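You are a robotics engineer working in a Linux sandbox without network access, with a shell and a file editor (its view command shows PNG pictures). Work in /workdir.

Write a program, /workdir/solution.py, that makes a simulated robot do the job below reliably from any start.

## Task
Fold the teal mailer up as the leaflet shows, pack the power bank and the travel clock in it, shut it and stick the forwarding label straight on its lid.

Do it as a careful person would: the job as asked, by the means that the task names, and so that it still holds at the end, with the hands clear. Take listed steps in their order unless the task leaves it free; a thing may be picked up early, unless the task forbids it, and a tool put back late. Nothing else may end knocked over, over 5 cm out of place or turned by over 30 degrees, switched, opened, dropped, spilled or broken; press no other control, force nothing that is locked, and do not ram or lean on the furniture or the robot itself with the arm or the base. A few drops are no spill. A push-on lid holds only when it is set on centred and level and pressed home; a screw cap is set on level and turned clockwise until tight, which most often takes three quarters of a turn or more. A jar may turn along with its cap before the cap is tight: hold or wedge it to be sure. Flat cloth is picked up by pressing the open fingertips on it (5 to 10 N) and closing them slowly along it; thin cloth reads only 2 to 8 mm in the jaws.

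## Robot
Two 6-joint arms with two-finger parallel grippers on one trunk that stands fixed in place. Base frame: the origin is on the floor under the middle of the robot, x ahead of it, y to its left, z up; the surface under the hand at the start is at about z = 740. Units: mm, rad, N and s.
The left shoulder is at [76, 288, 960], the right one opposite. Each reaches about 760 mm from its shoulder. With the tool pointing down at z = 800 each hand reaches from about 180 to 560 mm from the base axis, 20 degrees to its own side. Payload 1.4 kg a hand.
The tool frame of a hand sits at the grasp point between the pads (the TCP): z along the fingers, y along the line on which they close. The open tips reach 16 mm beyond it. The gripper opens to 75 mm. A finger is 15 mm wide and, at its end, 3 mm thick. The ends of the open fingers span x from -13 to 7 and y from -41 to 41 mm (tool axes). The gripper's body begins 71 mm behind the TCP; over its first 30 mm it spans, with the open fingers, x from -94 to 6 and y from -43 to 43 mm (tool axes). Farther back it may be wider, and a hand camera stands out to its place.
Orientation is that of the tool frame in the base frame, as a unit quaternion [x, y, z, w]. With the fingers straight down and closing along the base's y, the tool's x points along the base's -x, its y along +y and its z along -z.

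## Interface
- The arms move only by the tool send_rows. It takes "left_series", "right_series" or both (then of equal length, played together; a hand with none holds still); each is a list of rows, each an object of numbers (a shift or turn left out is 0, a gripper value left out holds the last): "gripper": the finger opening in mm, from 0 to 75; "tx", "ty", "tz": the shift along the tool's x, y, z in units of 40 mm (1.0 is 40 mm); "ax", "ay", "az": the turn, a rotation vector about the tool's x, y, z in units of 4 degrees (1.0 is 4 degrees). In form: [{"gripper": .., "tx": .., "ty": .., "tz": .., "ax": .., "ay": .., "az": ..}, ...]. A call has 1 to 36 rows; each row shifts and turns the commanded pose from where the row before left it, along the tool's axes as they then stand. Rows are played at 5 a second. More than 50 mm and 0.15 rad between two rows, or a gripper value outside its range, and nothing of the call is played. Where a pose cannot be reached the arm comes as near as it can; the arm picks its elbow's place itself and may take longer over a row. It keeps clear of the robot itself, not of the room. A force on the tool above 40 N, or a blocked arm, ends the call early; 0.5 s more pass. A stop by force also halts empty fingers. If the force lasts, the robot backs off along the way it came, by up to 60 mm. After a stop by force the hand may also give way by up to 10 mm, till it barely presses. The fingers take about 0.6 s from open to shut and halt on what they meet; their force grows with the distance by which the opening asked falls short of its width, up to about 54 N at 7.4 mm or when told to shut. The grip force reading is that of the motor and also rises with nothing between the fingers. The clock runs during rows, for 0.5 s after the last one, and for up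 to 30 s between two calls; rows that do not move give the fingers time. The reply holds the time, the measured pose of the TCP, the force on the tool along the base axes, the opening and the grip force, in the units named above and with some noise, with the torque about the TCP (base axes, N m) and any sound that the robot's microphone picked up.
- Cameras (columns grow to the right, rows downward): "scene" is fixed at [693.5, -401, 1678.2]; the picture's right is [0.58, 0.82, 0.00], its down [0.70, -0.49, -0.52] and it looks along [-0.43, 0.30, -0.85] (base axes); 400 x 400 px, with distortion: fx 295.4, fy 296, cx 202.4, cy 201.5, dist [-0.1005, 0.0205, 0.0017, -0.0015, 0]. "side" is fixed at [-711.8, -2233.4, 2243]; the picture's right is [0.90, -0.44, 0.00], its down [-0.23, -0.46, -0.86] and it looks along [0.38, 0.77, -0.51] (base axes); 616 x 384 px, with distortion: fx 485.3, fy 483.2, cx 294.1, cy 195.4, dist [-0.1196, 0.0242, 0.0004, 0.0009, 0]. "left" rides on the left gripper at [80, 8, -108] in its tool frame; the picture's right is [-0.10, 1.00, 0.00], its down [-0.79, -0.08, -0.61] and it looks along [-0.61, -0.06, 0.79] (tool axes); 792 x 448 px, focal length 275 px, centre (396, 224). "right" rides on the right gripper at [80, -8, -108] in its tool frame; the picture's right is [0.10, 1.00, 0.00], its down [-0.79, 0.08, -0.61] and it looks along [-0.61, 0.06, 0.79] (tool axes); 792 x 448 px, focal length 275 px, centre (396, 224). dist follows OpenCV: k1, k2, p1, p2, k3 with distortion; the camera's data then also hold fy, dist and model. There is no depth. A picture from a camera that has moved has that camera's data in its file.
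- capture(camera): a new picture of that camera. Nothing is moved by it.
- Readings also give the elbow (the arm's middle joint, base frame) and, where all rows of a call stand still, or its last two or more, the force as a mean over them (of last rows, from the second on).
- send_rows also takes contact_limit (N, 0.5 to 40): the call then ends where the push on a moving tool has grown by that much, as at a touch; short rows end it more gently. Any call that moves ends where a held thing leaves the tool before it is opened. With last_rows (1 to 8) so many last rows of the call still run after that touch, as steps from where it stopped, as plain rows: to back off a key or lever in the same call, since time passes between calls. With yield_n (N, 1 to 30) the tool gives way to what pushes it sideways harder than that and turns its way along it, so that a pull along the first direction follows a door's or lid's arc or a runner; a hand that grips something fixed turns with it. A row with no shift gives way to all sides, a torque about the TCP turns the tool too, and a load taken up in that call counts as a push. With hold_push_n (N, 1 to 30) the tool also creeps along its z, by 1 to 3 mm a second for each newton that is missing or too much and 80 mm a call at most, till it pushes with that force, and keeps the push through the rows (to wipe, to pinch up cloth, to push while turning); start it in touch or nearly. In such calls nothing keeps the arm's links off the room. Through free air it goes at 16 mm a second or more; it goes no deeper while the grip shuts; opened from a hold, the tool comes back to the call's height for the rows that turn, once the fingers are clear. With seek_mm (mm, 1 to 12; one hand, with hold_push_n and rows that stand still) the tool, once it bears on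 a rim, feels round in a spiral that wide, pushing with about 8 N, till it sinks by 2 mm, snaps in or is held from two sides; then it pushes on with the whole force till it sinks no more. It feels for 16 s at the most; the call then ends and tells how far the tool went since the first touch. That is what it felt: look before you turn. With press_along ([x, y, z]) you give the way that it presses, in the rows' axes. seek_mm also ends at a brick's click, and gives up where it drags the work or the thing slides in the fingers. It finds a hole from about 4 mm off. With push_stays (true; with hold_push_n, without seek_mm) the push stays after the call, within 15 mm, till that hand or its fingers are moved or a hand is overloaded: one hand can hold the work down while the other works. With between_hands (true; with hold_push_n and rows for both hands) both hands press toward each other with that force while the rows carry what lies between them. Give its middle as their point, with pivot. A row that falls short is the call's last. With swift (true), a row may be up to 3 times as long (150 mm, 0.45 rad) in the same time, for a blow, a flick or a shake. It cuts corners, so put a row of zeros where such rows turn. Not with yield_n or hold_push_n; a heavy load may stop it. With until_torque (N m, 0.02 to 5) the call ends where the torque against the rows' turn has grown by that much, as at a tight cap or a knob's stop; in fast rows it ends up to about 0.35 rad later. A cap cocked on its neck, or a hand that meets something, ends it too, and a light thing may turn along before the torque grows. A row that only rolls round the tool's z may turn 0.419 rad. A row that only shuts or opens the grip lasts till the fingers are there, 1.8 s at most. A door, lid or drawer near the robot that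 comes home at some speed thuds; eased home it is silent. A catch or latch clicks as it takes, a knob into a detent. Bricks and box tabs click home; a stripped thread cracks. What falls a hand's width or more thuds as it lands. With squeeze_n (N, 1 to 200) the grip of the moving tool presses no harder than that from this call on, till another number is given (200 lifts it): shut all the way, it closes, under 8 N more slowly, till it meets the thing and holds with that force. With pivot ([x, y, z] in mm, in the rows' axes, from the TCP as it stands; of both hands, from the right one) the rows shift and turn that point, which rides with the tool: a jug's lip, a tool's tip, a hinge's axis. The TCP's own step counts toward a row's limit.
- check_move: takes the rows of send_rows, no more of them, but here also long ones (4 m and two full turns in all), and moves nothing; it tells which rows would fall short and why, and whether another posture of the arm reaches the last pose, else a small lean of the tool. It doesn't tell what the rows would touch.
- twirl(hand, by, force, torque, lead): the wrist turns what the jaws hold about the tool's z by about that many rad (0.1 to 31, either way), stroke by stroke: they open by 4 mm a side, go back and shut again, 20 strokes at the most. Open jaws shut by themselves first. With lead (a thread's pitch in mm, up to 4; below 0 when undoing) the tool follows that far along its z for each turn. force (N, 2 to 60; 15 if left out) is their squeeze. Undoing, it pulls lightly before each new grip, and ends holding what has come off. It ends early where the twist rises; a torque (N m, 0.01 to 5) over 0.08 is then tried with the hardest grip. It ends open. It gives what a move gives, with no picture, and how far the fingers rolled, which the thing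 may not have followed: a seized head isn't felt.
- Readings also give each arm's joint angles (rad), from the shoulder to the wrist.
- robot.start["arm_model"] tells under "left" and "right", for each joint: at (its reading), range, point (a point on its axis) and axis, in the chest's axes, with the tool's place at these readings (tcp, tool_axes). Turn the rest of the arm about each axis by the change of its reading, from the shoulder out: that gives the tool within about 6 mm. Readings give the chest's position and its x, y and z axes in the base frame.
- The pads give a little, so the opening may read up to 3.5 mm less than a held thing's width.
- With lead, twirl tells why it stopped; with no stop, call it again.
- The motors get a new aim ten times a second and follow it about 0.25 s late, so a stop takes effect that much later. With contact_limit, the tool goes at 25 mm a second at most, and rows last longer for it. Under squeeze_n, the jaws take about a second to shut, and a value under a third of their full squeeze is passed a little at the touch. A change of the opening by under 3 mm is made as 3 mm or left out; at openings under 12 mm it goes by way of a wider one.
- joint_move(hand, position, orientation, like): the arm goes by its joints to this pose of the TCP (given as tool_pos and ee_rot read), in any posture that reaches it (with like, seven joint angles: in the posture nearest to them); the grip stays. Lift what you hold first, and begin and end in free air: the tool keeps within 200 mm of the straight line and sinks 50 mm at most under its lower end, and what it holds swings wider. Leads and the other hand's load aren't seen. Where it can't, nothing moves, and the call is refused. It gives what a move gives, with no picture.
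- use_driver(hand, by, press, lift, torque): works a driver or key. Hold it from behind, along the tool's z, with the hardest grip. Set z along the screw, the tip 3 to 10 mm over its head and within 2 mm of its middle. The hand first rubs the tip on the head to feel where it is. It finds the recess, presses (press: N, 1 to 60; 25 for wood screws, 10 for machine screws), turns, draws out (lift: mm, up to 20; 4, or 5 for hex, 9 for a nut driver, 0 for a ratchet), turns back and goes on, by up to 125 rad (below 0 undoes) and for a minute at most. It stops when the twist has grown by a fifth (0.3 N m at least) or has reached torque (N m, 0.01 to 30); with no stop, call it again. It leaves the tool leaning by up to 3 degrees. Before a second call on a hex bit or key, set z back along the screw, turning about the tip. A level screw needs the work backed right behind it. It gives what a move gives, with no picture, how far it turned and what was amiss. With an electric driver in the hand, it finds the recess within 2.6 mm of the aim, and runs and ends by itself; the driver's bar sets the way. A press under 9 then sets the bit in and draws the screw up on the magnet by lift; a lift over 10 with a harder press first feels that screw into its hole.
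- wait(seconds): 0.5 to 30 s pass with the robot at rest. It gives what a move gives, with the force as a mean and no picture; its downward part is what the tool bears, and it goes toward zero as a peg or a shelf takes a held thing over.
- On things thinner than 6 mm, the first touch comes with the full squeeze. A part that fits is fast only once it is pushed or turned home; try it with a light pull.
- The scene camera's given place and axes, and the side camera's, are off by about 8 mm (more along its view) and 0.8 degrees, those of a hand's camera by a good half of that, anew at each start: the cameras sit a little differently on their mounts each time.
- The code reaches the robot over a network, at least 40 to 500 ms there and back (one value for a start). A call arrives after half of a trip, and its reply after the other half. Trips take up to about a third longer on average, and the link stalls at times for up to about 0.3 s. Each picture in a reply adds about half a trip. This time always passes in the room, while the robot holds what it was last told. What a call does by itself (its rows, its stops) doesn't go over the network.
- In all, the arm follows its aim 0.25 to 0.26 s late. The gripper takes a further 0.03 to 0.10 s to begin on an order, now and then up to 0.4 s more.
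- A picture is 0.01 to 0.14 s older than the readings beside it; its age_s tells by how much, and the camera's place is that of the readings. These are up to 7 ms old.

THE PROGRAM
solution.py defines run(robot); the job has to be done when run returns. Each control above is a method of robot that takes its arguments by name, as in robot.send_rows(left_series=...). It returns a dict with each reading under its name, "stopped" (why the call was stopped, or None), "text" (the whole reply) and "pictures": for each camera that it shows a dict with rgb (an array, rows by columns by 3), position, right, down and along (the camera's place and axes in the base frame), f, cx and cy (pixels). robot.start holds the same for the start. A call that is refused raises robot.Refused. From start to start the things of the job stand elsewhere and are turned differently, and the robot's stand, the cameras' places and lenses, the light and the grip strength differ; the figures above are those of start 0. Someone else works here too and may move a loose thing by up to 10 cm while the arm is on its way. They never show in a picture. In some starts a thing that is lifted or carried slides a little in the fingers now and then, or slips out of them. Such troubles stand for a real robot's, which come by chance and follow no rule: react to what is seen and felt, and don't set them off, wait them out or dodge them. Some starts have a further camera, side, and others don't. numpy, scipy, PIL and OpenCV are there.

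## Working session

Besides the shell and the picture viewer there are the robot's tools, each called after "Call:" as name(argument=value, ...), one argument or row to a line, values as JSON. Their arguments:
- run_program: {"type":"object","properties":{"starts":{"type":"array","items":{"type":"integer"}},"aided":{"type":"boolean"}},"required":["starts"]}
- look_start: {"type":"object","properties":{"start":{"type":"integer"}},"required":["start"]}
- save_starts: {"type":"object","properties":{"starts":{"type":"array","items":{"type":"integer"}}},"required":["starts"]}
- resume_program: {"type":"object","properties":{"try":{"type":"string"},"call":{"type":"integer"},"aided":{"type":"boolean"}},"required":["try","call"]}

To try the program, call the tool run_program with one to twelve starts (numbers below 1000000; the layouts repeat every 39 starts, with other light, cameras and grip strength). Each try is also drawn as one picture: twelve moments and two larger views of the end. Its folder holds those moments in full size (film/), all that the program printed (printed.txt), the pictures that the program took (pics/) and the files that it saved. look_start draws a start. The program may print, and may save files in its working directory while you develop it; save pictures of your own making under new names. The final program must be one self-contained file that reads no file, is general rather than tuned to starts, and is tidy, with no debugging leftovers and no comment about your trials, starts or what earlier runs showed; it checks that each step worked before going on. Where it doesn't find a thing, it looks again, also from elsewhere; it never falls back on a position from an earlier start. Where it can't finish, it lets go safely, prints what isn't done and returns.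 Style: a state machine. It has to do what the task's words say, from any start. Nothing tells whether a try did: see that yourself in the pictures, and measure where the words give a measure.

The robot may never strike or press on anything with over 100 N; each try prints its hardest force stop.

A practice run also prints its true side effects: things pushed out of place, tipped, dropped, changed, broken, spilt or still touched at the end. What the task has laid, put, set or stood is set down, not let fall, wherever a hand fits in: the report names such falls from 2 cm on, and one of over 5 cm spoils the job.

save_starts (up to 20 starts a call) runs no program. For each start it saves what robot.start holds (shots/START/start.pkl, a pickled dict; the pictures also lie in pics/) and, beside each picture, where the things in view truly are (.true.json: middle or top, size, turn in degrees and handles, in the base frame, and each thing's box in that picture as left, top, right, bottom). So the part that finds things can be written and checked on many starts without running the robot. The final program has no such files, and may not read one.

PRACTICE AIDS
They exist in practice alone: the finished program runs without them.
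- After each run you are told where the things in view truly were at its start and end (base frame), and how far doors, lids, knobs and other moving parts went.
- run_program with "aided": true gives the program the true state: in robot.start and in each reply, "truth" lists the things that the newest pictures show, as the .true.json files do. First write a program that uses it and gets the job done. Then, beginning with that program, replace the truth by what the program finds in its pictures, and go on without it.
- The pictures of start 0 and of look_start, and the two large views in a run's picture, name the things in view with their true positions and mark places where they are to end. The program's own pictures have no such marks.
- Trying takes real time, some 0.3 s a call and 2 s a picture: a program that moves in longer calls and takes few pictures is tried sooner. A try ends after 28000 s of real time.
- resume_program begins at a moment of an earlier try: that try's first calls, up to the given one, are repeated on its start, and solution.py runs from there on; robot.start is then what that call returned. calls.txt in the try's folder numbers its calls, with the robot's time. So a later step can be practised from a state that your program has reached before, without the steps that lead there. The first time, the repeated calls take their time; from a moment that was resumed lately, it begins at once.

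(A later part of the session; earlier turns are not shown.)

```bash
cd /workdir && cat src/edges.py src/estimate.py src/body.py src/motion.py
```

```text
# ---------------------------------------------------------------- pictures

class View:
    """A picture with its lens, and the colour measures that tell card, table and gripper apart."""

    def __init__(self, picture):
        self.rgb = np.asarray(picture['rgb'])[..., :3]
        self.focal = np.array([picture['f'], picture.get('fy', picture['f'])], float)
        self.centre = np.array([picture['cx'], picture['cy']], float) - 0.5
        axes = np.array([picture['right'], picture['down'], picture['along']], float).T
        self.stated = frame(orthonormal(axes), picture['position'])
        if 'dist' in picture:
            K = np.array([[self.focal[0], 0, self.centre[0]], [0, self.focal[1], self.centre[1]], [0, 0, 1]])
            self.rgb = cv2.undistort(np.ascontiguousarray(self.rgb), K, np.array(picture['dist'], float))
        smooth = cv2.GaussianBlur(self.rgb.astype(np.float32), (0, 0), 0.7)
        r, g, b = smooth[..., 0], smooth[..., 1], smooth[..., 2]
        self.teal = (g - r) / (g + r + 20)
        self.wood = (r - b) / (r + b + 40)
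        self.red, self.green = r.copy(), g.copy()
        self.size = np.array(self.rgb.shape[1::-1])

    def project(self, points):
        """Pixels of points given in the camera's frame."""
        return points[..., :2] / np.maximum(points[..., 2:], 1.0) * self.focal + self.centre

    def rays(self, pixels):
        flat = (np.asarray(pixels, float) - self.centre) / self.focal
        return np.concatenate([flat, np.ones_like(flat[..., :1])], -1)

    def inside(self, pixels, margin=3):
        return ((pixels >= margin) & (pixels < self.size - margin)).all(-1)


def sample(image, pixels):
    """Values of an image at a two-dimensional array of pixels."""
    pixels = np.clip(pixels, -1e4, 1e4).astype(np.float32)
    return cv2.remap(image, pixels[..., 0], pixels[..., 1], cv2.INTER_LINEAR, borderMode=cv2.BORDER_REPLICATE)


def peaks(strength, offsets):
    """Place and height of each row's highest peak, to a fraction of a step."""
    rows = np.arange(len(strength))
    k = np.clip(strength.argmax(1), 1, strength.shape[1] - 2)
    a, b, c = strength[rows, k - 1], strength[rows, k], strength[rows, k + 1]
    shift = np.clip(0.5 * (a - c) / np.minimum(a - 2 * b + c, -1e-6), -1, 1)
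    return offsets[k] + shift * (offsets[1] - offsets[0]), b


def fingertip_pixels(views):
    """The two open fingertips in a hand's pictures: the only things that stay dark in all of them."""
    liveliness = [2.0 * v.rgb.max(-1) - v.rgb.min(-1) for v in views]
    image = cv2.GaussianBlur(np.percentile(liveliness, 70, axis=0).astype(np.float32), (0, 0), 0.6)
    image = cv2.resize(image[140:260, 270:522], None, fx=4, fy=4, interpolation=cv2.INTER_LINEAR)
    tips = []
    for start in (0, 504):
        half = image[:, start:start + 504]
        dark, bright = np.percentile(half[-60:], 10), np.median(half[:160])
        count, labels, stats, _ = cv2.connectedComponentsWithStats((half < (dark + bright) / 2).astype(np.uint8))
        if count < 2:
            return None
        rows, columns = np.nonzero(labels == 1 + stats[1:, cv2.CC_STAT_AREA].argmax())
        cap = rows < rows.min() + 8
        tips.append(((columns[cap].mean() + start + 0.5) / 4 + 269.5, rows.min() / 4 + 139.5))
    return np.array(tips)


# ---------------------------------------------------------------- what is believed about arms and mailer

TIP = np.array([6.0, 39.2, 15.0])


class Shot:
    """A hand camera's picture with the motor angles at which it was taken."""

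    def __init__(self, hand, view, q, load, lean, slack=1.0):
        self.hand, self.view, self.q, self.load, self.lean, self.slack = hand, view, q, load, lean, slack
        self.camera = None


class Edges:
    """Places in one picture at which edges of the card were found."""

    def __init__(self, shot, points, owner, normal, found, weight, sought):
        self.shot, self.points, self.owner, self.normal = shot, points, owner, normal
        self.found, self.weight, self.sought = found, weight, sought
        self.miss = np.zeros(len(points))


class Belief:
    """One Gaussian over both arms' error terms, the mailer's place and its crease angles."""
    ARM = {'left': slice(0, ArmModel.SIZE), 'right': slice(ArmModel.SIZE, 2 * ArmModel.SIZE)}
    PLACE = slice(2 * ArmModel.SIZE, 2 * ArmModel.SIZE + 6)
    SHAPE = slice(PLACE.stop, PLACE.stop + BLANK.count)
    SIZE = SHAPE.stop
    WOBBLE = np.array([0.7, 0.7, 0.7, 0.2, 0.2, 0.2])

    def __init__(self, models):
        self.models = models
        self.mean = np.r_[ArmModel.MEAN, ArmModel.MEAN, 400, 0, TABLE_Z + CARD / 2, 0, 0, -90, np.zeros(BLANK.count)]
        self.cov = np.diag(np.r_[ArmModel.SPREAD, ArmModel.SPREAD, 30, 30, 0.05, 0.02, 0.02, 8,
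                                 np.full(BLANK.count, 0.02)] ** 2)

    def box(self, mean=None):
        place = (self.mean if mean is None else mean)[self.PLACE]
        return frame(rot_z(place[5]) @ rot_exp(np.radians([place[3], place[4], 0])), place[:3])

    @property
    def shape(self):
        return self.mean[self.SHAPE]

    def angle(self, name):
        return self.shape[BLANK.index[name]]

    def doubt(self, name):
        i = self.SHAPE.start + BLANK.index[name]
        return np.sqrt(self.cov[i, i])

    def reset(self, i, value, spread):
        self.cov[i, :] = self.cov[:, i] = 0
        self.cov[i, i], self.mean[i] = spread ** 2, value

    def expect(self, name, angle, spread):
        self.reset(self.SHAPE.start + BLANK.index[name], angle, spread)

    def put(self, x, y, yaw, shift, twist):
        for k, value, spread in ((0, x, shift), (1, y, shift), (5, yaw, twist)):
            self.reset(self.PLACE.start + k, value, spread)

    def loosen(self, shift, twist):
        for k, spread in ((0, shift), (1, shift), (5, twist)):
            self.cov[self.PLACE.start + k, self.PLACE.start + k] += spread ** 2

    def publish(self):
        for hand in HANDS:
            self.models[hand].terms = self.mean[self.ARM[hand]].copy()

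    def see_fingertips(self, hand, view, pixels):
        """Fix the camera's place on the hand from where it sees the open fingertips."""
        model, part = self.models[hand], self.ARM[hand]
        tips = np.array([TIP * (1, -1, 1), TIP])

        def pixels_at(terms):
            return view.project(apply(inverse(model.true_mount(terms)), tips)).ravel()
        mean = self.mean.copy()
        for _ in range(4):
            now = pixels_at(mean[part])
            H = np.zeros((4, self.SIZE))
            for k in range(24, 30):
                H[:, part.start + k] = (pixels_at(mean[part] + 0.01 * np.eye(ArmModel.SIZE)[k]) - now) / 0.01
            gain = self.cov @ H.T @ np.linalg.inv(H @ self.cov @ H.T + 0.3 ** 2 * np.eye(4))
            mean = self.mean + gain @ (pixels.ravel() - now + H @ (mean - self.mean))
        if np.abs(pixels_at(mean[part]) - pixels.ravel()).max() > 1.5:
            return False
        self.mean, self.cov = mean, self.cov - gain @ H @ self.cov
        self.publish()
        return True

    def camera(self, shot, mean, wobble):
        C, J = self.models[shot.hand].camera(mean[self.ARM[shot.hand]], shot.q, shot.load, shot.lean)
        return frame(rot_exp(np.radians(wobble[3:])) @ C[:3, :3], C[:3, 3] + wobble[:3]), J

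    def find_edges(self, shot, C, mean, reach):
        """Seek the card's outline across each edge that the camera should see, within reach pixels."""
        view, frames = shot.view, BLANK.frames(mean[self.SHAPE])
        to_camera = inverse(C) @ self.box(mean)
        eye = inverse(to_camera)[:3, 3]
        R, t = frames[BLANK.owner, :3, :3], frames[BLANK.owner, :3, 3]
        middle, along, outward = (np.einsum('nij,nj->ni', R, v) for v in (BLANK.edge, BLANK.along, BLANK.outward))
        middle, face = middle + t, R[:, :, 2]
        sight = middle - eye
        distance = np.linalg.norm(sight, axis=1)
        across = cross(along, sight)
        across /= np.linalg.norm(across, axis=1)[:, None] + 1e-9
        across *= np.where((across * outward).sum(1) < 0, -1, 1)[:, None]
        lift = np.sign((across * face).sum(1)) * CARD / 2
        rim = middle + lift[:, None] * face
        seen = apply(to_camera, rim)
        pixels = view.project(seen)
        keep = (seen[:, 2] > 20) & view.inside(pixels, 6) & (np.abs((along * sight).sum(1)) < 0.97 * distance)
        step = (distance / view.focal[0])[:, None] * across
        hits = BLANK.cast(frames, eye, middle - 0.5 * outward)
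        keep &= ~(hits < 1 - 4.0 / distance).any(0)
        for pixels_out in (2.0, 5.0):
            keep &= ~np.isfinite(BLANK.cast(frames, eye, rim + pixels_out * step)).any(0)
        chosen = np.flatnonzero(keep)
        if len(chosen) < 5:
            return None
        pixels = pixels[chosen]
        tangent = view.project(apply(to_camera, (rim + along)[chosen])) - pixels
        normal = np.c_[tangent[:, 1], -tangent[:, 0]] / (np.linalg.norm(tangent, axis=1)[:, None] + 1e-9)
        normal *= np.sign(((view.project(apply(to_camera, (rim + step)[chosen])) - pixels) * normal).sum(1))[:, None]
        offsets = np.arange(-reach - 4, reach + 4.01, 0.5)
        line = pixels[:, None] + offsets[None, :, None] * normal[:, None]
        teal, wood, red = sample(view.teal, line), sample(view.wood, line), sample(view.red, line)
        rise = (red[:, 9:-7] - red[:, 7:-9]) * ((teal[:, :-16] > 0.12) & (wood[:, 16:] > 0.08))
        offsets = offsets[8:-8]
        shift, height = peaks(rise * np.exp(-(offsets / reach) ** 2 / 4), offsets)
        good = height > 4
        points = BLANK.edge[chosen] + lift[chosen, None] * (0, 0, 1)
        return Edges(shot, points[good], BLANK.owner[chosen][good], normal[good],
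                     (pixels + shift[:, None] * normal)[good], np.ones(good.sum()), len(chosen))

    def linearise(self, edges, C, camera_jacobian, mean):
        """Pixel misses of the found edges, and their change with the state and with the picture's wobble."""
        view, box = edges.shot.view, self.box(mean)
        frames = box @ BLANK.frames(mean[self.SHAPE])
        world = np.einsum('nij,nj->ni', frames[edges.owner, :3, :3], edges.points) + frames[edges.owner, :3, 3]
        seen = apply(inverse(C), world)
        seen[:, 2] = np.maximum(seen[:, 2], 5.0)
        edges.miss = ((edges.found - view.project(seen)) * edges.normal).sum(1)
        scaled = edges.normal * view.focal / seen[:, 2:]
        pull = np.c_[scaled, -(scaled * seen[:, :2]).sum(1) / seen[:, 2]] @ C[:3, :3].T
        by_camera = -np.c_[pull, cross(world - C[:3, 3], pull)]
        J = np.zeros((len(world), self.SIZE))
        J[:, self.ARM[edges.shot.hand]] = by_camera @ camera_jacobian
        box_axes = np.c_[box[:3, :2], (0, 0, 1)]
        J[:, self.PLACE] = np.c_[pull, np.radians(cross(world - box[:3, 3], pull) @ box_axes)]
        axes = np.einsum('kij,kj->ki', frames[:, :3, :3], BLANK.axis)
        pivots = np.einsum('kij,kj->ki', frames[:, :3, :3], BLANK.pivot) + frames[:, :3, 3]
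        swing = cross(world, pull) @ axes.T - pull @ cross(axes, pivots).T
        J[:, self.SHAPE] = np.radians(swing) * BLANK.carries[:, edges.owner].T
        J[:, self.SHAPE.start] = 0
        return J, by_camera * np.r_[1, 1, 1, np.radians([1, 1, 1])]

    def fit(self, shots, reaches=(14, 9, 6, 4, 3), start=None):
        """Fit the pictures. Gives the mean, covariance and edges; the belief itself is left as it is."""
        size = self.SIZE + 6 * len(shots)
        prior = np.r_[self.mean, np.zeros(size - self.SIZE)]
        knowledge = np.zeros((size, size))
        knowledge[:self.SIZE, :self.SIZE] = np.linalg.inv(self.cov)
        wobbles = [slice(self.SIZE + 6 * i, self.SIZE + 6 * i + 6) for i in range(len(shots))]
        for shot, part in zip(shots, wobbles):
            knowledge[part, part] = np.diag((shot.slack * self.WOBBLE) ** -2)
        x = prior.copy()
        if start is not None:
            x[:self.SIZE] = start
        for reach in reaches:
            found = [self.find_edges(shot, self.camera(shot, x, x[part])[0], x, reach)
                     for shot, part in zip(shots, wobbles)]
            for _ in range(3):
                H, g = knowledge.copy(), knowledge @ (prior - x)
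                for shot, part, edges in zip(shots, wobbles, found):
                    shot.camera, camera_jacobian = self.camera(shot, x, x[part])
                    if edges is None or not len(edges.points):
                        continue
                    J = np.zeros((len(edges.points), size))
                    J[:, :self.SIZE], J[:, part] = self.linearise(edges, shot.camera, camera_jacobian, x)
                    noise = 0.3 * reach
                    weight = edges.weight / noise ** 2 / (1 + (edges.miss / noise) ** 2)
                    H += J.T @ (J * weight[:, None])
                    g += J.T @ (edges.miss * weight)
                x = x + np.linalg.solve(H, g)
        return x[:self.SIZE], np.linalg.inv(H)[:self.SIZE, :self.SIZE], [e for e in found if e is not None]

    def adopt(self, mean, cov):
        self.mean, self.cov = mean.copy(), (cov + cov.T) / 2
        self.publish()


# ---------------------------------------------------------------- the arms' bulk, as balls

class Bulk:
    """Balls that cover an arm: the two fingers, the hand with its camera, the wrist, forearm and upper arm."""
    FINGER = np.array([(-2, 1.5, 13, 3), (3, 1.5, 13, 3), (-8, 3, 4, 4.5), (2, 3, 4, 4.5), (-17, 4, -7, 6), (-7, 4, -7, 6),
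                       (3, 4, -7, 6), (-28, 6, -21, 8), (-13, 6, -21, 8), (3, 6, -21, 8), (-42, 8, -37, 10),
                       (-20, 8, -37, 10), (3, 9, -37, 11), (-80, 10, -55, 12), (-58, 10, -52, 13), (-36, 10, -54, 13),
                       (-15, 10, -54, 13), (4, 10, -54, 13)])
    PALM = np.array([(x, y, -77, 17) for x in (-82, -55, -30, -6) for y in (-30, 0, 30)]
                    + [(-44, 0, z, 31) for z in (-105, -130, -155, -180)] + [(-83, 0, -98, 16)]
                    + [(x, 0, -123, 6) for x in (-5, 8, 21, 34, 47, 60)] + [(83, 0, -120, 21)])
    HAND = np.r_[FINGER, FINGER * (1, -1, 1, 1), PALM]
    FINGERS = 2 * len(FINGER)
    SPREAD = np.r_[np.repeat([0.5, -0.5], len(FINGER)), np.zeros(len(PALM))][:, None] * Y
    RADII = np.r_[HAND[:, 3], 36, 38, 32, 38, 38, np.full(7, 36), np.full(5, 48)]
    LOWER = len(RADII) - 12
    AT_WORK = np.r_[np.maximum(0, 16 + 0.17 * (HAND[:, 2] - 16)), np.zeros(len(RADII) - len(HAND))]
    LARGE = np.flatnonzero(RADII >= 6)

    @classmethod
    def centres(cls, links, opening):
        T, points, axes = links
        local = cls.HAND[:, :3] + np.asarray(opening, float)[..., None, None] * cls.SPREAD
        shoulder, elbow, knuckle, motor = (points[..., [i], :] for i in (1, 2, 3, 4))
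        wrist, hinge = apply(T, WRIST)[..., None, :], axes[..., [3], :]
        crook = elbow + 60 * unit(cross(hinge, elbow - knuckle) + 0.245 * (knuckle - elbow))
        return np.concatenate([
            local @ np.swapaxes(T[..., :3, :3], -1, -2) + T[..., None, :3, 3],
            wrist + np.c_[[45, 72]] * unit(motor - wrist), (knuckle + motor) / 2, knuckle + np.c_[[15, -15]] * hinge,
            crook + np.c_[np.linspace(0, 0.86, 7)] * (knuckle - crook),
            shoulder + np.c_[np.linspace(0.2, 1, 5)] * (elbow - shoulder)], -2)

    @classmethod
    def between(cls, a, b):
        """The gap from each ball of an arm (.., ball, 3) to another arm in any of its poses."""
        b = b[..., cls.LARGE, :].reshape(-1, 3)
        squared = (a ** 2).sum(-1)[..., None] + (b ** 2).sum(-1) - 2 * a @ b.T
        radii = np.resize(cls.RADII[cls.LARGE], len(b))
        return (np.sqrt(np.maximum(squared, 0)) - radii).min(-1) - cls.RADII


class Block:
    """A thing in the way, as a box with a frame and half sizes."""

    def __init__(self, pose, half):
        self.pose, self.half = pose, np.array(half, float)

    def gaps(self, points):
        return np.linalg.norm(np.maximum(np.abs(apply(inverse(self.pose), points)) - self.half, 0), axis=-1)


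STAND = Block(frame(None, (0, 0, 805)), (156, 417, 45))


# ---------------------------------------------------------------- moving the arms

TIP_END = np.array([0.0, 0.0, 16.0])
WIDE = 75.0


class Arm:
    """One arm: its readings, the pose last commanded, and commands that make up for the joints' friction."""
    FRICTION = np.radians([0.33, 1.1, 0.65, 0.45, 0.62, 0.45])

    def __init__(self, hand, start):
        self.hand = hand
        chest = frame(orthonormal(np.array(start['chest axes']).T), start['chest position'])
        self.chain = Chain(start['arm_model'][hand], chest, SIDE[hand])
        self.model = ArmModel(self.chain)
        self.read(start)
        self.resync()
        self.opening = min(self.width, WIDE)

    def read(self, reply):
        self.stated = frame(Rotation.from_quat(reply[self.hand + '_ee_rot']).as_matrix(), reply[self.hand + '_tool_pos'])
        self.q = self.chain.refine(self.stated, np.array(reply[self.hand + '_joint angles'])[JOINTS])
        self.width = reply[self.hand + '_grip_width']
        self.force = np.array(reply[self.hand + '_contact_force'])

    def resync(self):
        self.command, self.q_command = self.stated.copy(), self.q.copy()

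    @property
    def lean(self):
        """Which way each joint is being urged, from -1 to 1."""
        return np.clip((self.q_command - self.q) / self.FRICTION, -1, 1)

    @property
    def tool(self):
        return self.model.links(self.q, self.lean)[0]

    @property
    def balls(self):
        """The arm where it is, and where the robot takes its command to put it."""
        return np.array([Bulk.centres(links, self.width)
                         for links in (self.model.links(self.q), self.chain.forward(self.q_command))])

    def joint_path(self, frames):
        path, margin = self.model.solve(frames)
        if margin.min() < -4:
            raise Setback(f'the {self.hand} arm cannot reach that far')
        return path

    def commands(self, path, forces=None, point=TIP_END):
        """Commands that lead each joint by its friction along a path, and bear with forces at a tool point."""
        lead, last, out = self.lean * self.FRICTION, self.q, []
        for q in path:
            lead = np.clip(lead + 12 * (q - last), -self.FRICTION, self.FRICTION)
            out.append(q + lead)
            last = q
        return np.array(out) + (0 if forces is None else self.model.strain(path, forces, point))

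    def even(self, commands, openings):
        """Commands with their openings, and steps put in wherever one would be too long for a row."""
        commands = np.clip(commands, *(self.chain.limits + (0.004, -0.004)).T)
        openings = np.broadcast_to(self.opening if openings is None else openings, len(commands))
        joints = np.r_[[self.q_command], commands]
        frames, out = self.chain.forward(joints)[0], []
        for i, opening in enumerate(openings):
            distance, angle = apart(frames[i], frames[i + 1])
            count = int(np.ceil(max(distance / 44, angle / 7.6, 1e-6)))
            out += [(q, opening) for q in np.linspace(joints[i], joints[i + 1], count + 1)[1:]]
        return out

    def rows(self, steps):
        rows = []
        for q, opening in steps:
            T = self.chain.forward(q)[0]
            step = inverse(self.command) @ T
            values = np.r_[step[:3, 3] / 40, np.degrees(rot_log(step[:3, :3])) / 4]
            rows.append(dict(zip(('tx', 'ty', 'tz', 'ax', 'ay', 'az'), map(float, values))))
            if opening != self.opening:
                rows[-1]['gripper'] = self.opening = float(np.clip(opening, 0, WIDE))
            self.command, self.q_command = T, q
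        return rows


class Rig:
    """Both arms and the robot that plays their rows."""

    def __init__(self, robot):
        self.robot, self.heard = robot, ''
        self.arms = {hand: Arm(hand, robot.start) for hand in HANDS}

    def play(self, moves, rest=0, **options):
        """Play commands and openings, given per hand. A stop is a setback unless a contact limit asks for one."""
        steps = {hand: self.arms[hand].even(*move) for hand, move in moves.items()}
        length = max(map(len, steps.values())) + rest
        steps = {hand: some + [some[-1]] * (length - len(some)) for hand, some in steps.items()}
        for first in range(0, length, 36):
            series = {hand + '_series': self.arms[hand].rows(some[first:first + 36]) for hand, some in steps.items()}
            reply = self.robot.send_rows(**series, **options)
            self.heard += ''.join(line for line in reply['text'].splitlines() if 'sound' in line)
            for arm in self.arms.values():
                arm.read(reply)
            if reply['stopped'] or 'short by' in reply['text']:
                for hand in moves:
                    self.arms[hand].resync()
                if 'contact_limit' in options:
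                    return False
                raise Setback(f"a move ended early: {reply['stopped'] or 'it fell short'}")
        return True

    def along(self, hand, goals, openings=None, forces=None, point=TIP_END, step=15.0, angle=5.0):
        """Commands and openings for a path through goals; openings and forces are given at the goals."""
        arm = self.arms[hand]
        goals = np.reshape(goals, (-1, 4, 4))
        pieces = [densify(a, [b], step, angle, point) for a, b in zip([arm.tool, *goals], goals)]
        ends = np.cumsum([len(piece) for piece in pieces]) - 1
        rows = np.arange(ends[-1] + 1)
        if openings is not None:
            openings = np.interp(rows, ends, np.broadcast_to(openings, len(goals)))
        if forces is not None:
            forces = np.array([np.interp(rows, ends, part) for part in np.broadcast_to(forces, (len(goals), 3)).T]).T
        return arm.commands(arm.joint_path(np.concatenate(pieces)), forces, point), openings

    def move(self, hand, goals, openings=None, forces=None, point=TIP_END, step=15.0, angle=5.0, **options):
        return self.play({hand: self.along(hand, goals, openings, forces, point, step, angle)}, **options)

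    def grip(self, hand, opening, rest=2, **options):
        """Work the fingers alone. Gives the width that they come to."""
        arm = self.arms[hand]
        self.play({hand: ([arm.q_command], opening)}, rest, **options)
        return arm.width

    def settle(self, hand, goal, point=TIP_END, tolerance=1.2):
        """Work off what the soft joints leave between the tool and its goal."""
        arm = self.arms[hand]
        for _ in range(3):
            if apart(arm.tool, goal, point)[0] < tolerance:
                break
            error = arm.joint_path(goal) - arm.q
            urge, need = arm.q_command - arm.q, np.sign(error) * arm.FRICTION
            slipping = np.sign(error) * (urge - need) > -0.3 * arm.FRICTION
            urge = np.where(np.abs(error) > np.radians(0.08), np.where(slipping, urge, need) + error, urge)
            self.play({hand: ([arm.q + urge], None)}, rest=2)

    def shot(self, hand, slack=1.0):
        arm = self.arms[hand]
        view = View(self.robot.capture(camera=hand)['pictures'][hand])
        q = arm.chain.refine(view.stated @ inverse(arm.model.mount), arm.q)
        return Shot(hand, view, q, arm.model.load(q), arm.lean, slack)
```

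```bash
cd /workdir && cat src/plan.py src/strokes.py src/dev.py
```

```text
# ---------------------------------------------------------------- choosing strokes and routes

class Leg:
    """Part of a stroke: tool poses in the box frame, with the opening, push and mailer's shape at each."""

    def __init__(self, poses, opening, shape, point=TIP_END, touches=(), press=0.0, way=-UP):
        self.poses, self.point = poses, np.reshape(point, (-1, 3))[0]
        count = poses.shape[-3]
        self.openings, self.shape = np.broadcast_to(opening, count), shape
        self.touches = np.isin(BLANK.names, touches)
        self.forces = np.broadcast_to(press, count)[:, None] * way


class Family:
    """A kind of stroke: a function that gives its cost and named legs, and the values to try for its arguments."""

    def __init__(self, build, **values):
        self.build, self.names = build, list(values)
        self.rows = np.array(list(itertools.product(*values.values())), float)

    def poses(self, shape):
        cost, legs = self.build(shape, **{name: self.rows[:, [i]] for i, name in enumerate(self.names)})
        poses = [np.broadcast_to(leg.poses, (len(self.rows),) + leg.poses.shape[-3:]) for leg in legs.values()]
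        return np.broadcast_to(cost, (len(self.rows), 1))[:, 0], np.concatenate(poses, 1)


class Stroke:
    """One member of a family, for one hand."""

    def __init__(self, family, row, hand, shape):
        self.family, self.hand = family, hand
        self.values = dict(zip(family.names, family.rows[row, :, None]))
        self.margin, self.balls = 0.0, None
        self.reshape(shape)

    def reshape(self, shape):
        cost, self.legs = self.family.build(shape, **self.values)
        self.cost = float(np.sum(cost))

    @property
    def score(self):
        return min(self.margin, Planner.AMPLE) - self.cost


class Planner:
    """Knows what is in the way, and finds strokes and routes that keep clear of it."""
    AMPLE, BERTH, APART = 14.0, 28.0, 14.0

    def __init__(self, arms, belief):
        self.arms, self.belief = arms, belief
        self.blocks = {'stand': STAND}
        self.random = np.random.default_rng(0)

    def room_gaps(self, balls, ignore=()):
        gaps = balls[..., 2] - TABLE_Z
        for name, block in self.blocks.items():
            if name not in ignore:
                gaps = np.minimum(gaps, np.where(np.arange(len(Bulk.RADII)) < Bulk.LOWER, block.gaps(balls), np.inf))
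        return gaps - Bulk.RADII

    def rate(self, stroke, box, ignore=()):
        """The least room that a stroke has, to things (mm) or to the joints' limits (degrees)."""
        arm, margins, swept = self.arms[stroke.hand], [], []
        for leg in stroke.legs.values():
            q, spare = arm.model.solve(box @ leg.poses, exact=False)
            urged = q + arm.model.strain(q, rotate(box[:3, :3], leg.forces), leg.point)
            balls, commanded = (Bulk.centres(links, leg.openings) for links in (arm.model.links(q), arm.chain.forward(urged)))
            card = BLANK.gaps(box @ BLANK.frames(leg.shape), balls) - Bulk.RADII
            card[:, leg.touches, :Bulk.FINGERS] = np.inf
            gaps = np.minimum(card.min(1), self.room_gaps(balls, ignore)) + Bulk.AT_WORK
            margins += [spare.min(), arm.model.spare(urged).min() + 4, gaps.min(), self.body_gap(commanded).min(),
                        50 - np.degrees(np.abs(np.diff(q, axis=0)).max(initial=0))]
            swept.append([balls, commanded])
        stroke.margin, stroke.balls = min(margins), np.concatenate(swept, 1)

    @staticmethod
    def body_gap(commanded):
        """The room left before the robot would refuse a command as too near its own stand."""
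        return (STAND.gaps(commanded) - Bulk.RADII)[..., :Bulk.LOWER].min(-1) - 12

    def strokes(self, families, box, shape, hands=HANDS, count=1, limit=150, ignore=(), least=0):
        """The best strokes of some families, the best first."""
        promising = []
        for family in families:
            cost, poses = family.poses(shape)
            for hand in hands:
                spare = self.arms[hand].model.solve(box @ poses, exact=False)[1].min(1)
                bound = np.minimum(spare, self.AMPLE) - cost
                promising += [(bound[row], family, row, hand) for row in np.flatnonzero(spare > 0)]
        promising.sort(key=lambda entry: -entry[0])
        found = []
        for bound, family, row, hand in promising[:limit]:
            if len(found) >= count and found[count - 1].score >= bound:
                break
            stroke = Stroke(family, row, hand, shape)
            self.rate(stroke, box, ignore)
            if stroke.margin > least:
                found = sorted(found + [stroke], key=lambda s: -s.score)
        return found[:count]

    def pair(self, works, holds, box, shape):
        """The best stroke for one hand together with a hold for the other, and their score."""
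        best = None, None, -np.inf
        for hand in HANDS:
            workers = self.strokes(works, box, shape, [hand], count=10)
            if not workers:
                continue
            shapes = np.concatenate([np.reshape(leg.shape, (-1, BLANK.count)) for leg in workers[0].legs.values()])
            panels = box @ BLANK.frames(shapes)
            for hold in self.strokes(holds, box, shape, [OTHER[hand]], count=60):
                pressed = hold.balls[:, -1]
                card = BLANK.gaps(panels, pressed[0]) - Bulk.RADII + Bulk.AT_WORK
                card[:, hold.legs['press'].touches, :Bulk.FINGERS] = np.inf
                for work in workers:
                    margin, cost = min(work.margin, hold.margin, card.min(), self.AMPLE), work.cost + hold.cost
                    if margin > 0 and margin - cost > best[2]:
                        margin = min(margin, min(map(np.min, map(Bulk.between, pressed, work.balls))) - self.APART)
                        if margin > 0 and margin - cost > best[2]:
                            best = work, hold, margin - cost
        return best

    def route(self, hand, goal, opening):
        """Joint angles by way of which the hand gets to a frame, clear of everything."""
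        arm, others = self.arms[hand], self.arms[OTHER[hand]].balls
        panels = self.belief.box() @ BLANK.frames(self.belief.shape)

        def gaps(q):
            balls, commanded = (Bulk.centres(links, opening) for links in (arm.model.links(q), arm.chain.forward(q)))
            card = BLANK.gaps(panels, balls).min(-2) - Bulk.RADII
            arms = np.minimum(Bulk.between(balls, others[0]), Bulk.between(commanded, others[1]))
            return np.minimum(np.min([card, self.room_gaps(balls), arms], (0, -1)), self.body_gap(commanded) + 12)

        def length(a, b):
            return np.linalg.norm((a - b) * (400, 400, 330, 230, 180, 110), axis=-1)
        ends = np.array([arm.q, arm.joint_path(goal)])
        end_gaps = gaps(ends)

        def clear(q):
            allowed = np.min([gap + 0.2 * length(q, end) for gap, end in zip(end_gaps, ends)], 0)
            return gaps(q) > np.minimum(self.BERTH, allowed) - 3
        backed = [frame(None, up * UP) @ T @ frame(None, -back * UP) for T in (arm.tool, goal)
                  for back, up in ((40, 0), (90, 0), (0, 40), (0, 90), (60, 60), (30, 150))]
        backed, spare = arm.model.solve(np.array(backed), exact=False)
        about = ends[0] + self.random.uniform(-0.2, 1.2, (90, 1)) * (ends[1] - ends[0])
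        about += self.random.normal((0, -0.25, 0, -0.1, 0, 0), (0.3, 0.3, 0.25, 0.4, 0.3, 0.4), (90, 6))
        nodes = np.r_[backed[spare > 0], np.clip(about, *(arm.chain.limits + (0.15, -0.15)).T)]
        nodes = np.r_[ends, nodes[clear(nodes)]]
        costs, checked = length(nodes[:, None], nodes) + 40, set()
        for _ in range(400):
            before = csgraph.dijkstra(csr_matrix(costs), indices=1, return_predecessors=True)[1]
            if before[0] < 0:
                break
            way = [0]
            while way[-1] != 1:
                way.append(before[way[-1]])
            for a, b in zip(way, way[1:]):
                if (a, b) not in checked and not clear(np.linspace(nodes[a], nodes[b], int(costs[a, b] / 14))).all():
                    costs[a, b] = costs[b, a] = 0
                    break
                checked.add((a, b))
            else:
                return self.paced(nodes[way], length)
        raise Setback(f'the {hand} hand has no free way')

    @staticmethod
    def paced(corners, length):
        """Rows along straight lines of joint angles, slow at the corners."""
        rows = []
        for a, b in zip(corners, corners[1:]):
            t = np.linspace(0, 1, int(length(a, b) / 32) + 3)[1:, None]
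            rows.append(a + (b - a) * (t - 0.7 * np.sin(2 * np.pi * t) / (2 * np.pi)))
        return np.concatenate(rows)


# ---------------------------------------------------------------- strokes
#
# Most strokes are laid out in a crease's frame: x out along the unfolded panel, y along the crease, z the way
# it folds. The fingers close across the crease. 'side' is the end of the crease that the camera faces, 'lean'
# tilts the hand toward its camera, 'roll' tilts it the way the panel folds.

LENGTH = {'front': FRONT_END - FLOOR_Y, 'front_ear': 50.6, 'back_ear': 50.6, 'wing': 53.0, 'inner': INNER_END - INNER_X, 'tuck': TUCK_END - TUCK_Y}


def across(side, lean, roll):
    return rot_y(-roll) @ pointing(-UP, vectors(0, side, 0)) @ rot_y(-lean)


def fingertip(lean, offset=0.0):
    """The tool point that touches first when the hand leans; offset picks a finger."""
    return vectors(np.clip(0.4 * lean, -4, 4), offset, 16)


def pinch_stroke(name, push=14, length=None, gap=6, inward=0.2):
    """One fingertip pins the card behind a crease, the other catches the flap's edge, and the hand rolls it up."""
    length = length or LENGTH[name.rstrip('RL')]
    inside = WIDE - length - gap

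    def build(shape, side, lean, roll, along):
        crease, start = BLANK.crease(name, shape), shape[BLANK.index[name]]
        touches = (name, BLANK.names[BLANK.parent[BLANK.index[name]]])

        def leg(rolls, heights, opening, angles, press=0.0, inward=0.0):
            point = fingertip(lean, -side * opening / 2)
            poses = crease @ placed(across(side, lean, rolls), vectors(-inside, along, heights), point)
            return Leg(poses, opening, BLANK.changed(shape, **{name: angles}), fingertip(lean, -side * 28), touches,
                       push * press, -UP - inward * crease[:3, 0])
        steps = np.array([0.5, 1, 1, 0.7, 0.4])
        return 0.05 * np.abs(lean - 10) + 0.25 * (55 - roll), {
            'near': leg(-2.4, np.array([55, 9]), WIDE, start),
            'press': leg(-2.4, np.array([5, 1, -2, -2, 0, 0, 0]), WIDE, start, np.array([0, 0, 0, 0, 0.3, 0.65, 1])),
            'shut': leg(-2.4, np.array([0]), length + inside, start, 1, inward),
            'roll': leg(roll * steps, 0, length + inside - 2, 45 * steps, 1, inward),
            'open': leg(0.4 * roll, np.array([0]), WIDE, 20, 0.7),
            'leave': leg(roll * np.array([0.4, 0.2]), np.array([25, 60]), WIDE, 20)}
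    return build


def hold_stroke(panels, at):
    """Both open fingertips press flat panels to the table."""
    def build(shape, x, y, facing, lean, opening=50.0):
        R = rot_z(facing) @ across(1, lean, 0)
        shape = BLANK.changed(shape, **dict.fromkeys(panels, 0.0))

        def leg(heights, press):
            poses = placed(R, vectors(at[0] + x, at[1] + y, heights), fingertip(lean))
            return Leg(poses, opening, shape, fingertip(lean), panels, press)
        return 0.04 * np.abs(lean - 10), {
            'near': leg(np.array([50, 12]), 0), 'press': leg(np.array([4, 0, 0, 0]), np.array([0, 4, 8, 10]))}
    return build


def held(name, lean, side, along, depth, angles):
    """The tool's frame, in a crease's frame, with a flap between its fingers."""
    reach = LENGTH[name.rstrip('RL')] - depth
    return placed(across(side, lean, angles - 90), vectors(reach * cos(angles), along, reach * sin(angles)), fingertip(lean))


def bite_legs(name, shape, side, lean, along, slope, opening=36.0):
    """The fingers come down a slope, one under a raised flap and one over it, and shut. Also gives their depth."""
    length, crease, start = LENGTH[name.rstrip('RL')], BLANK.crease(name, shape), shape[BLANK.index[name]]
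    R, point = across(side, lean, slope - 90), fingertip(lean)
    depth = np.minimum(24, (length * sin(start) - 4.0) / sin(slope))
    aside = opening / 2 - np.clip((start - 10) / 4, 2, 16)
    u = length * cos(start) - depth * cos(slope) - aside * sin(slope)
    z = length * sin(start) - depth * sin(slope) + aside * cos(slope)
    way = np.array([60, 34])
    outside = (u + way * cos(slope), z + way * sin(slope)) if start > 30 else (u + 26, z + np.array([40, 0]))
    return depth, {
        'near': Leg(crease @ placed(R, vectors(outside[0], along, outside[1]), point), opening, shape),
        'in': Leg(crease @ placed(R, vectors(u, along, z), point), opening, shape, touches=(name,)),
        'shut': Leg(crease @ held(name, lean, side, along, depth, slope), 0.0, shape, touches=(name,))}


def wall_stroke(ear):
    """A hand takes an ear by its faces, and by it folds the ear's wall right over and back upright."""
    wall = ear.split('_')[0]

    def build(shape, side, lean, along, slope, middle, last):
        depth, legs = bite_legs(ear, shape, side, lean, along, slope)

        def leg(angles, opening=0.0, back=0.0):
            bends = middle + np.where(angles < 90, slope - middle, middle - last) * cos(angles)
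            poses = BLANK.crease(ear, BLANK.changed(shape, **{wall: angles})) @ held(ear, lean, side, along, depth, bends)
            return Leg(poses @ frame(None, -np.reshape(back, (-1, 1)) * UP), opening,
                       BLANK.changed(shape, **{wall: angles, ear: bends}), touches=(ear,))
        legs.update(over=leg(np.linspace(14, 176, 12)), back=leg(np.linspace(160, 92, 5)),
                    leave=leg(np.array([92, 92]), 36.0, [15, 50]))
        return 0.08 * np.abs(slope - 35) + 0.05 * np.abs(last), legs
    return build


def sweep_stroke(name, push=3.0, radius=44.0, opening=44.0):
    """A finger's pad goes under a raised flap, pushes it over until it lies flat, and lets it come back."""
    length = LENGTH[name.rstrip('RL')]

    def build(shape, side, lean, along, first, last):
        crease, start = BLANK.crease(name, shape), shape[BLANK.index[name]]
        point = fingertip(lean, side * opening / 2)

        def leg(u, z, slopes, angles, press=0.0):
            poses = crease @ placed(across(side, lean, slopes - 90), vectors(u, along, z), point)
            way = rotate(crease[:3, :3], vectors(-sin(angles), 0, cos(angles)))
            return Leg(poses, opening, BLANK.changed(shape, **{name: angles}), point, (name,), press, way)

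        def arc(angles, press):
            slopes = np.clip(0.8 * angles - 5, first, last)
            u, z = radius * cos(angles) + 1.4 * sin(angles), radius * sin(angles) - 1.4 * cos(angles)
            return leg(u, z, slopes, np.maximum(angles, start), press)
        under = max(start - 18, 10)
        over, back = np.linspace(under, 173, 12), np.linspace(160, 70, 6)
        low = radius * sin(under) + np.array([50, 8])
        return 0.05 * np.abs(lean - 10) + 0.06 * np.abs(first - 35) + 0.03 * np.abs(last - 90), {
            'near': leg(length * cos(start) + 14, low, first, start),
            'over': arc(over, push * np.clip((over - start) / 40, 0, 1)),
            'back': arc(back, push * np.clip((back - 90) / 80, 0, 1)),
            'leave': leg(np.array([18, 22]), np.array([55, 95]), np.clip(60, first, last), 88)}
    return build


import pickle, time, sys, os, warnings
warnings.filterwarnings('ignore', category=RuntimeWarning)
np.set_printoptions(precision=1, suppress=True, linewidth=200)
DEV = open('dev.txt', 'w')

class Log:
    def __init__(s, robot):
        s.robot = robot; s.start = robot.start; s.Refused = robot.Refused; s.n = 0; s.truth = {}
        s.f = open('log.pkl', 'wb'); s.dump('start', {}, robot.start)
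    def dump(s, name, kw, r):
        r = dict(r); r['pictures'] = {c: {k: v for k, v in p.items() if k != 'rgb'} for c, p in r.get('pictures', {}).items()}
        s.now = {t['name']: t for t in r.get('truth', [])}; s.truth.update(s.now)
        pickle.dump((s.n, name, kw, r, time.time()), s.f); s.f.flush()
        for l in r.get('text', '').split('\n'):
            if 'short' in l or 'stopped' in l or 'sound' in l or 'hear' in l or 'click' in l: print('   !!', s.n, l, file=DEV, flush=True)
    def __getattr__(s, name):
        def call(**kw):
            s.n += 1
            r = getattr(s.robot, name)(**kw); s.dump(name, kw, r); return r
        return call

SHORT = {'teal mailer ' + k: v for k, v in {'front wall': 'front', 'back wall': 'back', 'lid': 'lid', 'tuck flap': 'tuck', **{f'{a} {b}': c + d for a, d in (('left', 'L'), ('right', 'R')) for b, c in (('front ear', 'front_ear'), ('back ear', 'back_ear'), ('lid wing', 'wing'), ('outer wall', 'outer'), ('wall top', 'top'), ('inner wall', 'inner'))}}.items()}
def true_angles(log): return {SHORT[n]: t['now'] for n, t in log.now.items() if n in SHORT}
HOME = {'left': [230, 330, 960], 'right': [230, -330, 960]}


class Lab:
    def __init__(s, robot, resume=None):
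        s.robot = Log(robot)
        st = pickle.load(open(resume, 'rb')) if resume else None
        if st: s.robot.start = st['start']; s.robot.n = st['n']
        s.first = {k: v for k, v in s.robot.start.items() if k != 'pictures'}
        s.rig = Rig(s.robot); s.arms = s.rig.arms
        s.belief = Belief({h: s.arms[h].model for h in HANDS}); s.planner = Planner(s.arms, s.belief); s.extra = {}
        if st:
            s.belief.adopt(st['mean'], st['cov']); s.robot.truth.update(st['truth']); s.extra = st.get('extra', {})
            for h in HANDS: s.arms[h].__dict__.update(st['arms'][h])
        s.place_things()

    def place_things(s):
        for n in ('power bank', 'travel clock', 'forwarding label'):
            t = s.robot.truth.get(n)
            if t and n == 'forwarding label': s.planner.blocks['feeder'] = Block(frame(rot_z(t['yaw'] + 90), t['centre']) @ frame(None, (20, 0, -37)), (75, 62, 39))
            elif t: s.planner.blocks[n] = Block(frame(rot_z(t['yaw']), t['centre']), np.array(t['size']) / 2)

    def say(s, *a):
        print(s.robot.n, *a, file=DEV, flush=True)

    def save(s, name):
        arms = {h: {k: v for k, v in a.__dict__.items() if k not in ('chain', 'model')} for h, a in s.arms.items()}
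        pickle.dump(dict(start=s.first, n=s.robot.n, mean=s.belief.mean, cov=s.belief.cov, arms=arms, truth=s.robot.truth, extra=s.extra), open(f'ck_{name}.pkl', 'wb'))
        s.say('checkpoint', name)

    def tip(s, hand, point=TIP_END):
        return apply(inverse(s.belief.box()) @ s.arms[hand].tool, point)

    def state(s, tag='', hand=None, cams=()):
        for c in cams: s.robot.capture(camera=c)
        m = s.robot.now.get('teal mailer', {})
        s.say(tag, *([f'tip {s.tip(hand)} w {s.arms[hand].width} F {s.arms[hand].force}'] if hand else []), '|', m.get('centre'), m.get('yaw'), m.get('tilt'),
              ' '.join(f'{k}={v:.0f}' for k, v in sorted(true_angles(s.robot).items()) if abs(v) > 0.5))

    def travel(s, hand, goal, opening=None):
        arm = s.arms[hand]
        path = s.planner.route(hand, goal, max(arm.width, opening or 0))
        s.rig.play({hand: (arm.commands(path), opening)}, rest=2)

    def home(s, *hands):
        for h in hands or HANDS: s.travel(h, frame(DOWN, HOME[h]), WIDE)

    def leg(s, stroke, name, part=slice(None), openings=None, **kw):
        leg, box = stroke.legs[name], s.belief.box()
        return s.rig.move(stroke.hand, box @ leg.poses[part], leg.openings[part] if openings is None else openings, rotate(box[:3, :3], leg.forces[part]), leg.point, **kw)

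    def look(s, hand, shift=0, twist=0, true_shape=True, reaches=(20, 14, 9, 6, 4, 3)):
        shot = s.rig.shot(hand)
        if true_shape:
            for k, v in true_angles(s.robot).items(): s.belief.expect(k, v, 1.0)
        s.belief.loosen(shift, twist)
        mean, cov, ed = s.belief.fit([shot], reaches); s.belief.adopt(mean, cov)
        s.say('look', hand, *([len(ed[0].miss), ed[0].sought, np.median(abs(ed[0].miss)).round(2)] if ed else []), s.belief.mean[s.belief.PLACE][[0, 1, 5]], 'true', s.robot.truth['teal mailer']['centre'], s.robot.truth['teal mailer']['yaw'])

    def true_shape(s, cam='scene'):
        s.robot.capture(camera=cam)
        for k, v in true_angles(s.robot).items(): s.belief.expect(k, v, 1.0)

    def calibrate(s, count=6):
        m = s.robot.truth['teal mailer']; c = np.array(m['centre']); rng = np.random.default_rng(2)
        s.belief.put(c[0], c[1], m['yaw'], 15, 3)
        s.home()
        shots = {h: [] for h in HANDS}
        for h in HANDS:
            arm, sg = s.arms[h], SIDE[h]
            while len(shots[h]) < count:
                p = c + [rng.uniform(-130, 100), sg*rng.uniform(-40, 200), 0]; p[2] = rng.uniform(800, 900)
                R = rot_z(-sg*rng.uniform(-40, 110)) @ rot_y(rng.uniform(-30, 25)) @ rot_x(rng.uniform(-35, 35)) @ DOWN
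                cam = p + R @ [80, 0, -108]; v = R @ unit([-.45, 0, .89])
                hit = cam + v*(740-cam[2])/v[2]
                if v[2] > -0.4 or np.linalg.norm(hit-c) > 130 or p[0] < 280 or (p[2] < 860 and p[1] > 170): continue
                if arm.model.solve(frame(R, p))[1] < 8: continue
                s.travel(h, frame(R, p), WIDE); s.rig.grip(h, WIDE); shots[h].append(s.rig.shot(h))
            s.home(h)
            s.say(h, 'tips', s.belief.see_fingertips(h, shots[h][0].view, fingertip_pixels([x.view for x in shots[h]])))
        for i in range(count):
            for h in HANDS:
                mean, cov, ed = s.belief.fit([shots[h][i]], (30, 20, 14, 9, 6, 4, 3) if i < 3 else (9, 6, 4, 3)); s.belief.adopt(mean, cov)
        s.say('calibrated', s.belief.mean[s.belief.PLACE])

    def choose(s, *families, **kw):
        t = time.time(); found = s.planner.strokes(families, s.belief.box(), s.belief.shape, **kw)
        if not found: raise Setback('no stroke')
        s.say('chose', found[0].hand, {k: round(float(v[0])) for k, v in found[0].values.items()}, 'margin', round(found[0].margin), f'{time.time() - t:.1f}s')
        return found[0]

    def pair(s, works, holds):
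        t = time.time(); w, h, score = s.planner.pair(works, holds, s.belief.box(), s.belief.shape)
        if w is None: raise Setback('no pair')
        s.say('pair', w.hand, {k: round(float(v[0])) for k, v in w.values.items()}, round(w.margin), 'hold', {k: round(float(v[0])) for k, v in h.values.items()}, round(h.margin), 'score', round(score), f'{time.time() - t:.1f}s')
        return w, h

    def hold(s, st):
        near = st.legs['near']; s.travel(st.hand, s.belief.box() @ near.poses[0], near.openings[0])
        s.leg(st, 'near', part=slice(1, 2), rest=1); s.leg(st, 'press', rest=1)

    def unhold(s, st):
        leg, box = st.legs['press'], s.belief.box()
        s.rig.move(st.hand, box @ np.r_[leg.poses[::-1], st.legs['near'].poses[::-1]], None, np.r_[leg.forces[::-1], np.zeros((2, 3))], leg.point)

    def probe(s, tag, st, name):
        leg = next(iter(st.legs.values())); arm = s.arms[st.hand]; s.robot.capture(camera=st.hand)
        K = s.belief.box() @ BLANK.crease(name, s.belief.shape); p = apply(inverse(K) @ arm.tool, leg.point)
        s.state(f'{tag} tip {p} r {np.hypot(p[0], p[2]):.0f} a {np.degrees(np.arctan2(p[2], p[0])):.0f} w {arm.width} F {K[:3, :3].T @ arm.force}')

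    def pinch(L, name, roll, leans, alongs, push=14, squeeze=8, gap=5, hands=HANDS):
        st = L.choose(Family(pinch_stroke(name, push, None, gap, 0.15), side=(1, -1), lean=leans, roll=[roll], along=alongs), hands=hands); h = st.hand; arm = L.arms[h]
        side = st.values['side'][0]; lean = st.values['lean'][0]; K = BLANK.crease(name, L.belief.shape)
        def tips(): return ' '.join(str(apply(inverse(L.belief.box() @ K) @ arm.tool, fingertip(lean, s * side * arm.width / 2))) for s in (-1, 1))
        def state(tag, cams=()): L.state(f'{tag} {tips()} w {arm.width} F {(L.belief.box() @ K)[:3, :3].T @ arm.force}', cams=cams)
        near = st.legs['near']; L.travel(h, L.belief.box() @ near.poses[0], WIDE); L.look(h, 1, .3)
        L.leg(st, 'near', part=slice(1, 2), rest=2); L.rig.settle(h, L.belief.box() @ near.poses[1], near.point)
        L.leg(st, 'press', rest=2)
        L.leg(st, 'shut', openings=54, squeeze_n=squeeze, rest=3); state('shut')
        try:
            L.leg(st, 'roll', part=slice(0, 3), openings=54, angle=7); state('top', [h])
            L.leg(st, 'roll', part=slice(3, 5), openings=54, angle=7); state('back', [h])
            L.leg(st, 'open', rest=2)
        except Setback as e: L.say(e); L.rig.grip(h, WIDE)
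        L.leg(st, 'leave', squeeze_n=200); L.look(h, 2, .5); state('done')
        return h

    def bite(L, w, name):
        near = w.legs['near']; L.travel(w.hand, L.belief.box() @ near.poses[0], near.openings[0]); L.look(w.hand, 2, .5); w.reshape(L.belief.shape); near = w.legs['near']
        L.leg(w, 'near', part=slice(1, 2), rest=2); L.rig.settle(w.hand, L.belief.box() @ near.poses[1], near.point)
        L.leg(w, 'in', step=6, rest=1); L.probe('in', w, name)
        L.leg(w, 'shut', rest=3); L.probe('shut', w, name)


def run(robot):
    import traceback
    try: trial(robot)
    except Exception: print(''.join(l for l in traceback.format_exc().splitlines(True) if not l.strip().startswith(('~', '^')))[-900:], file=DEV, flush=True)
```

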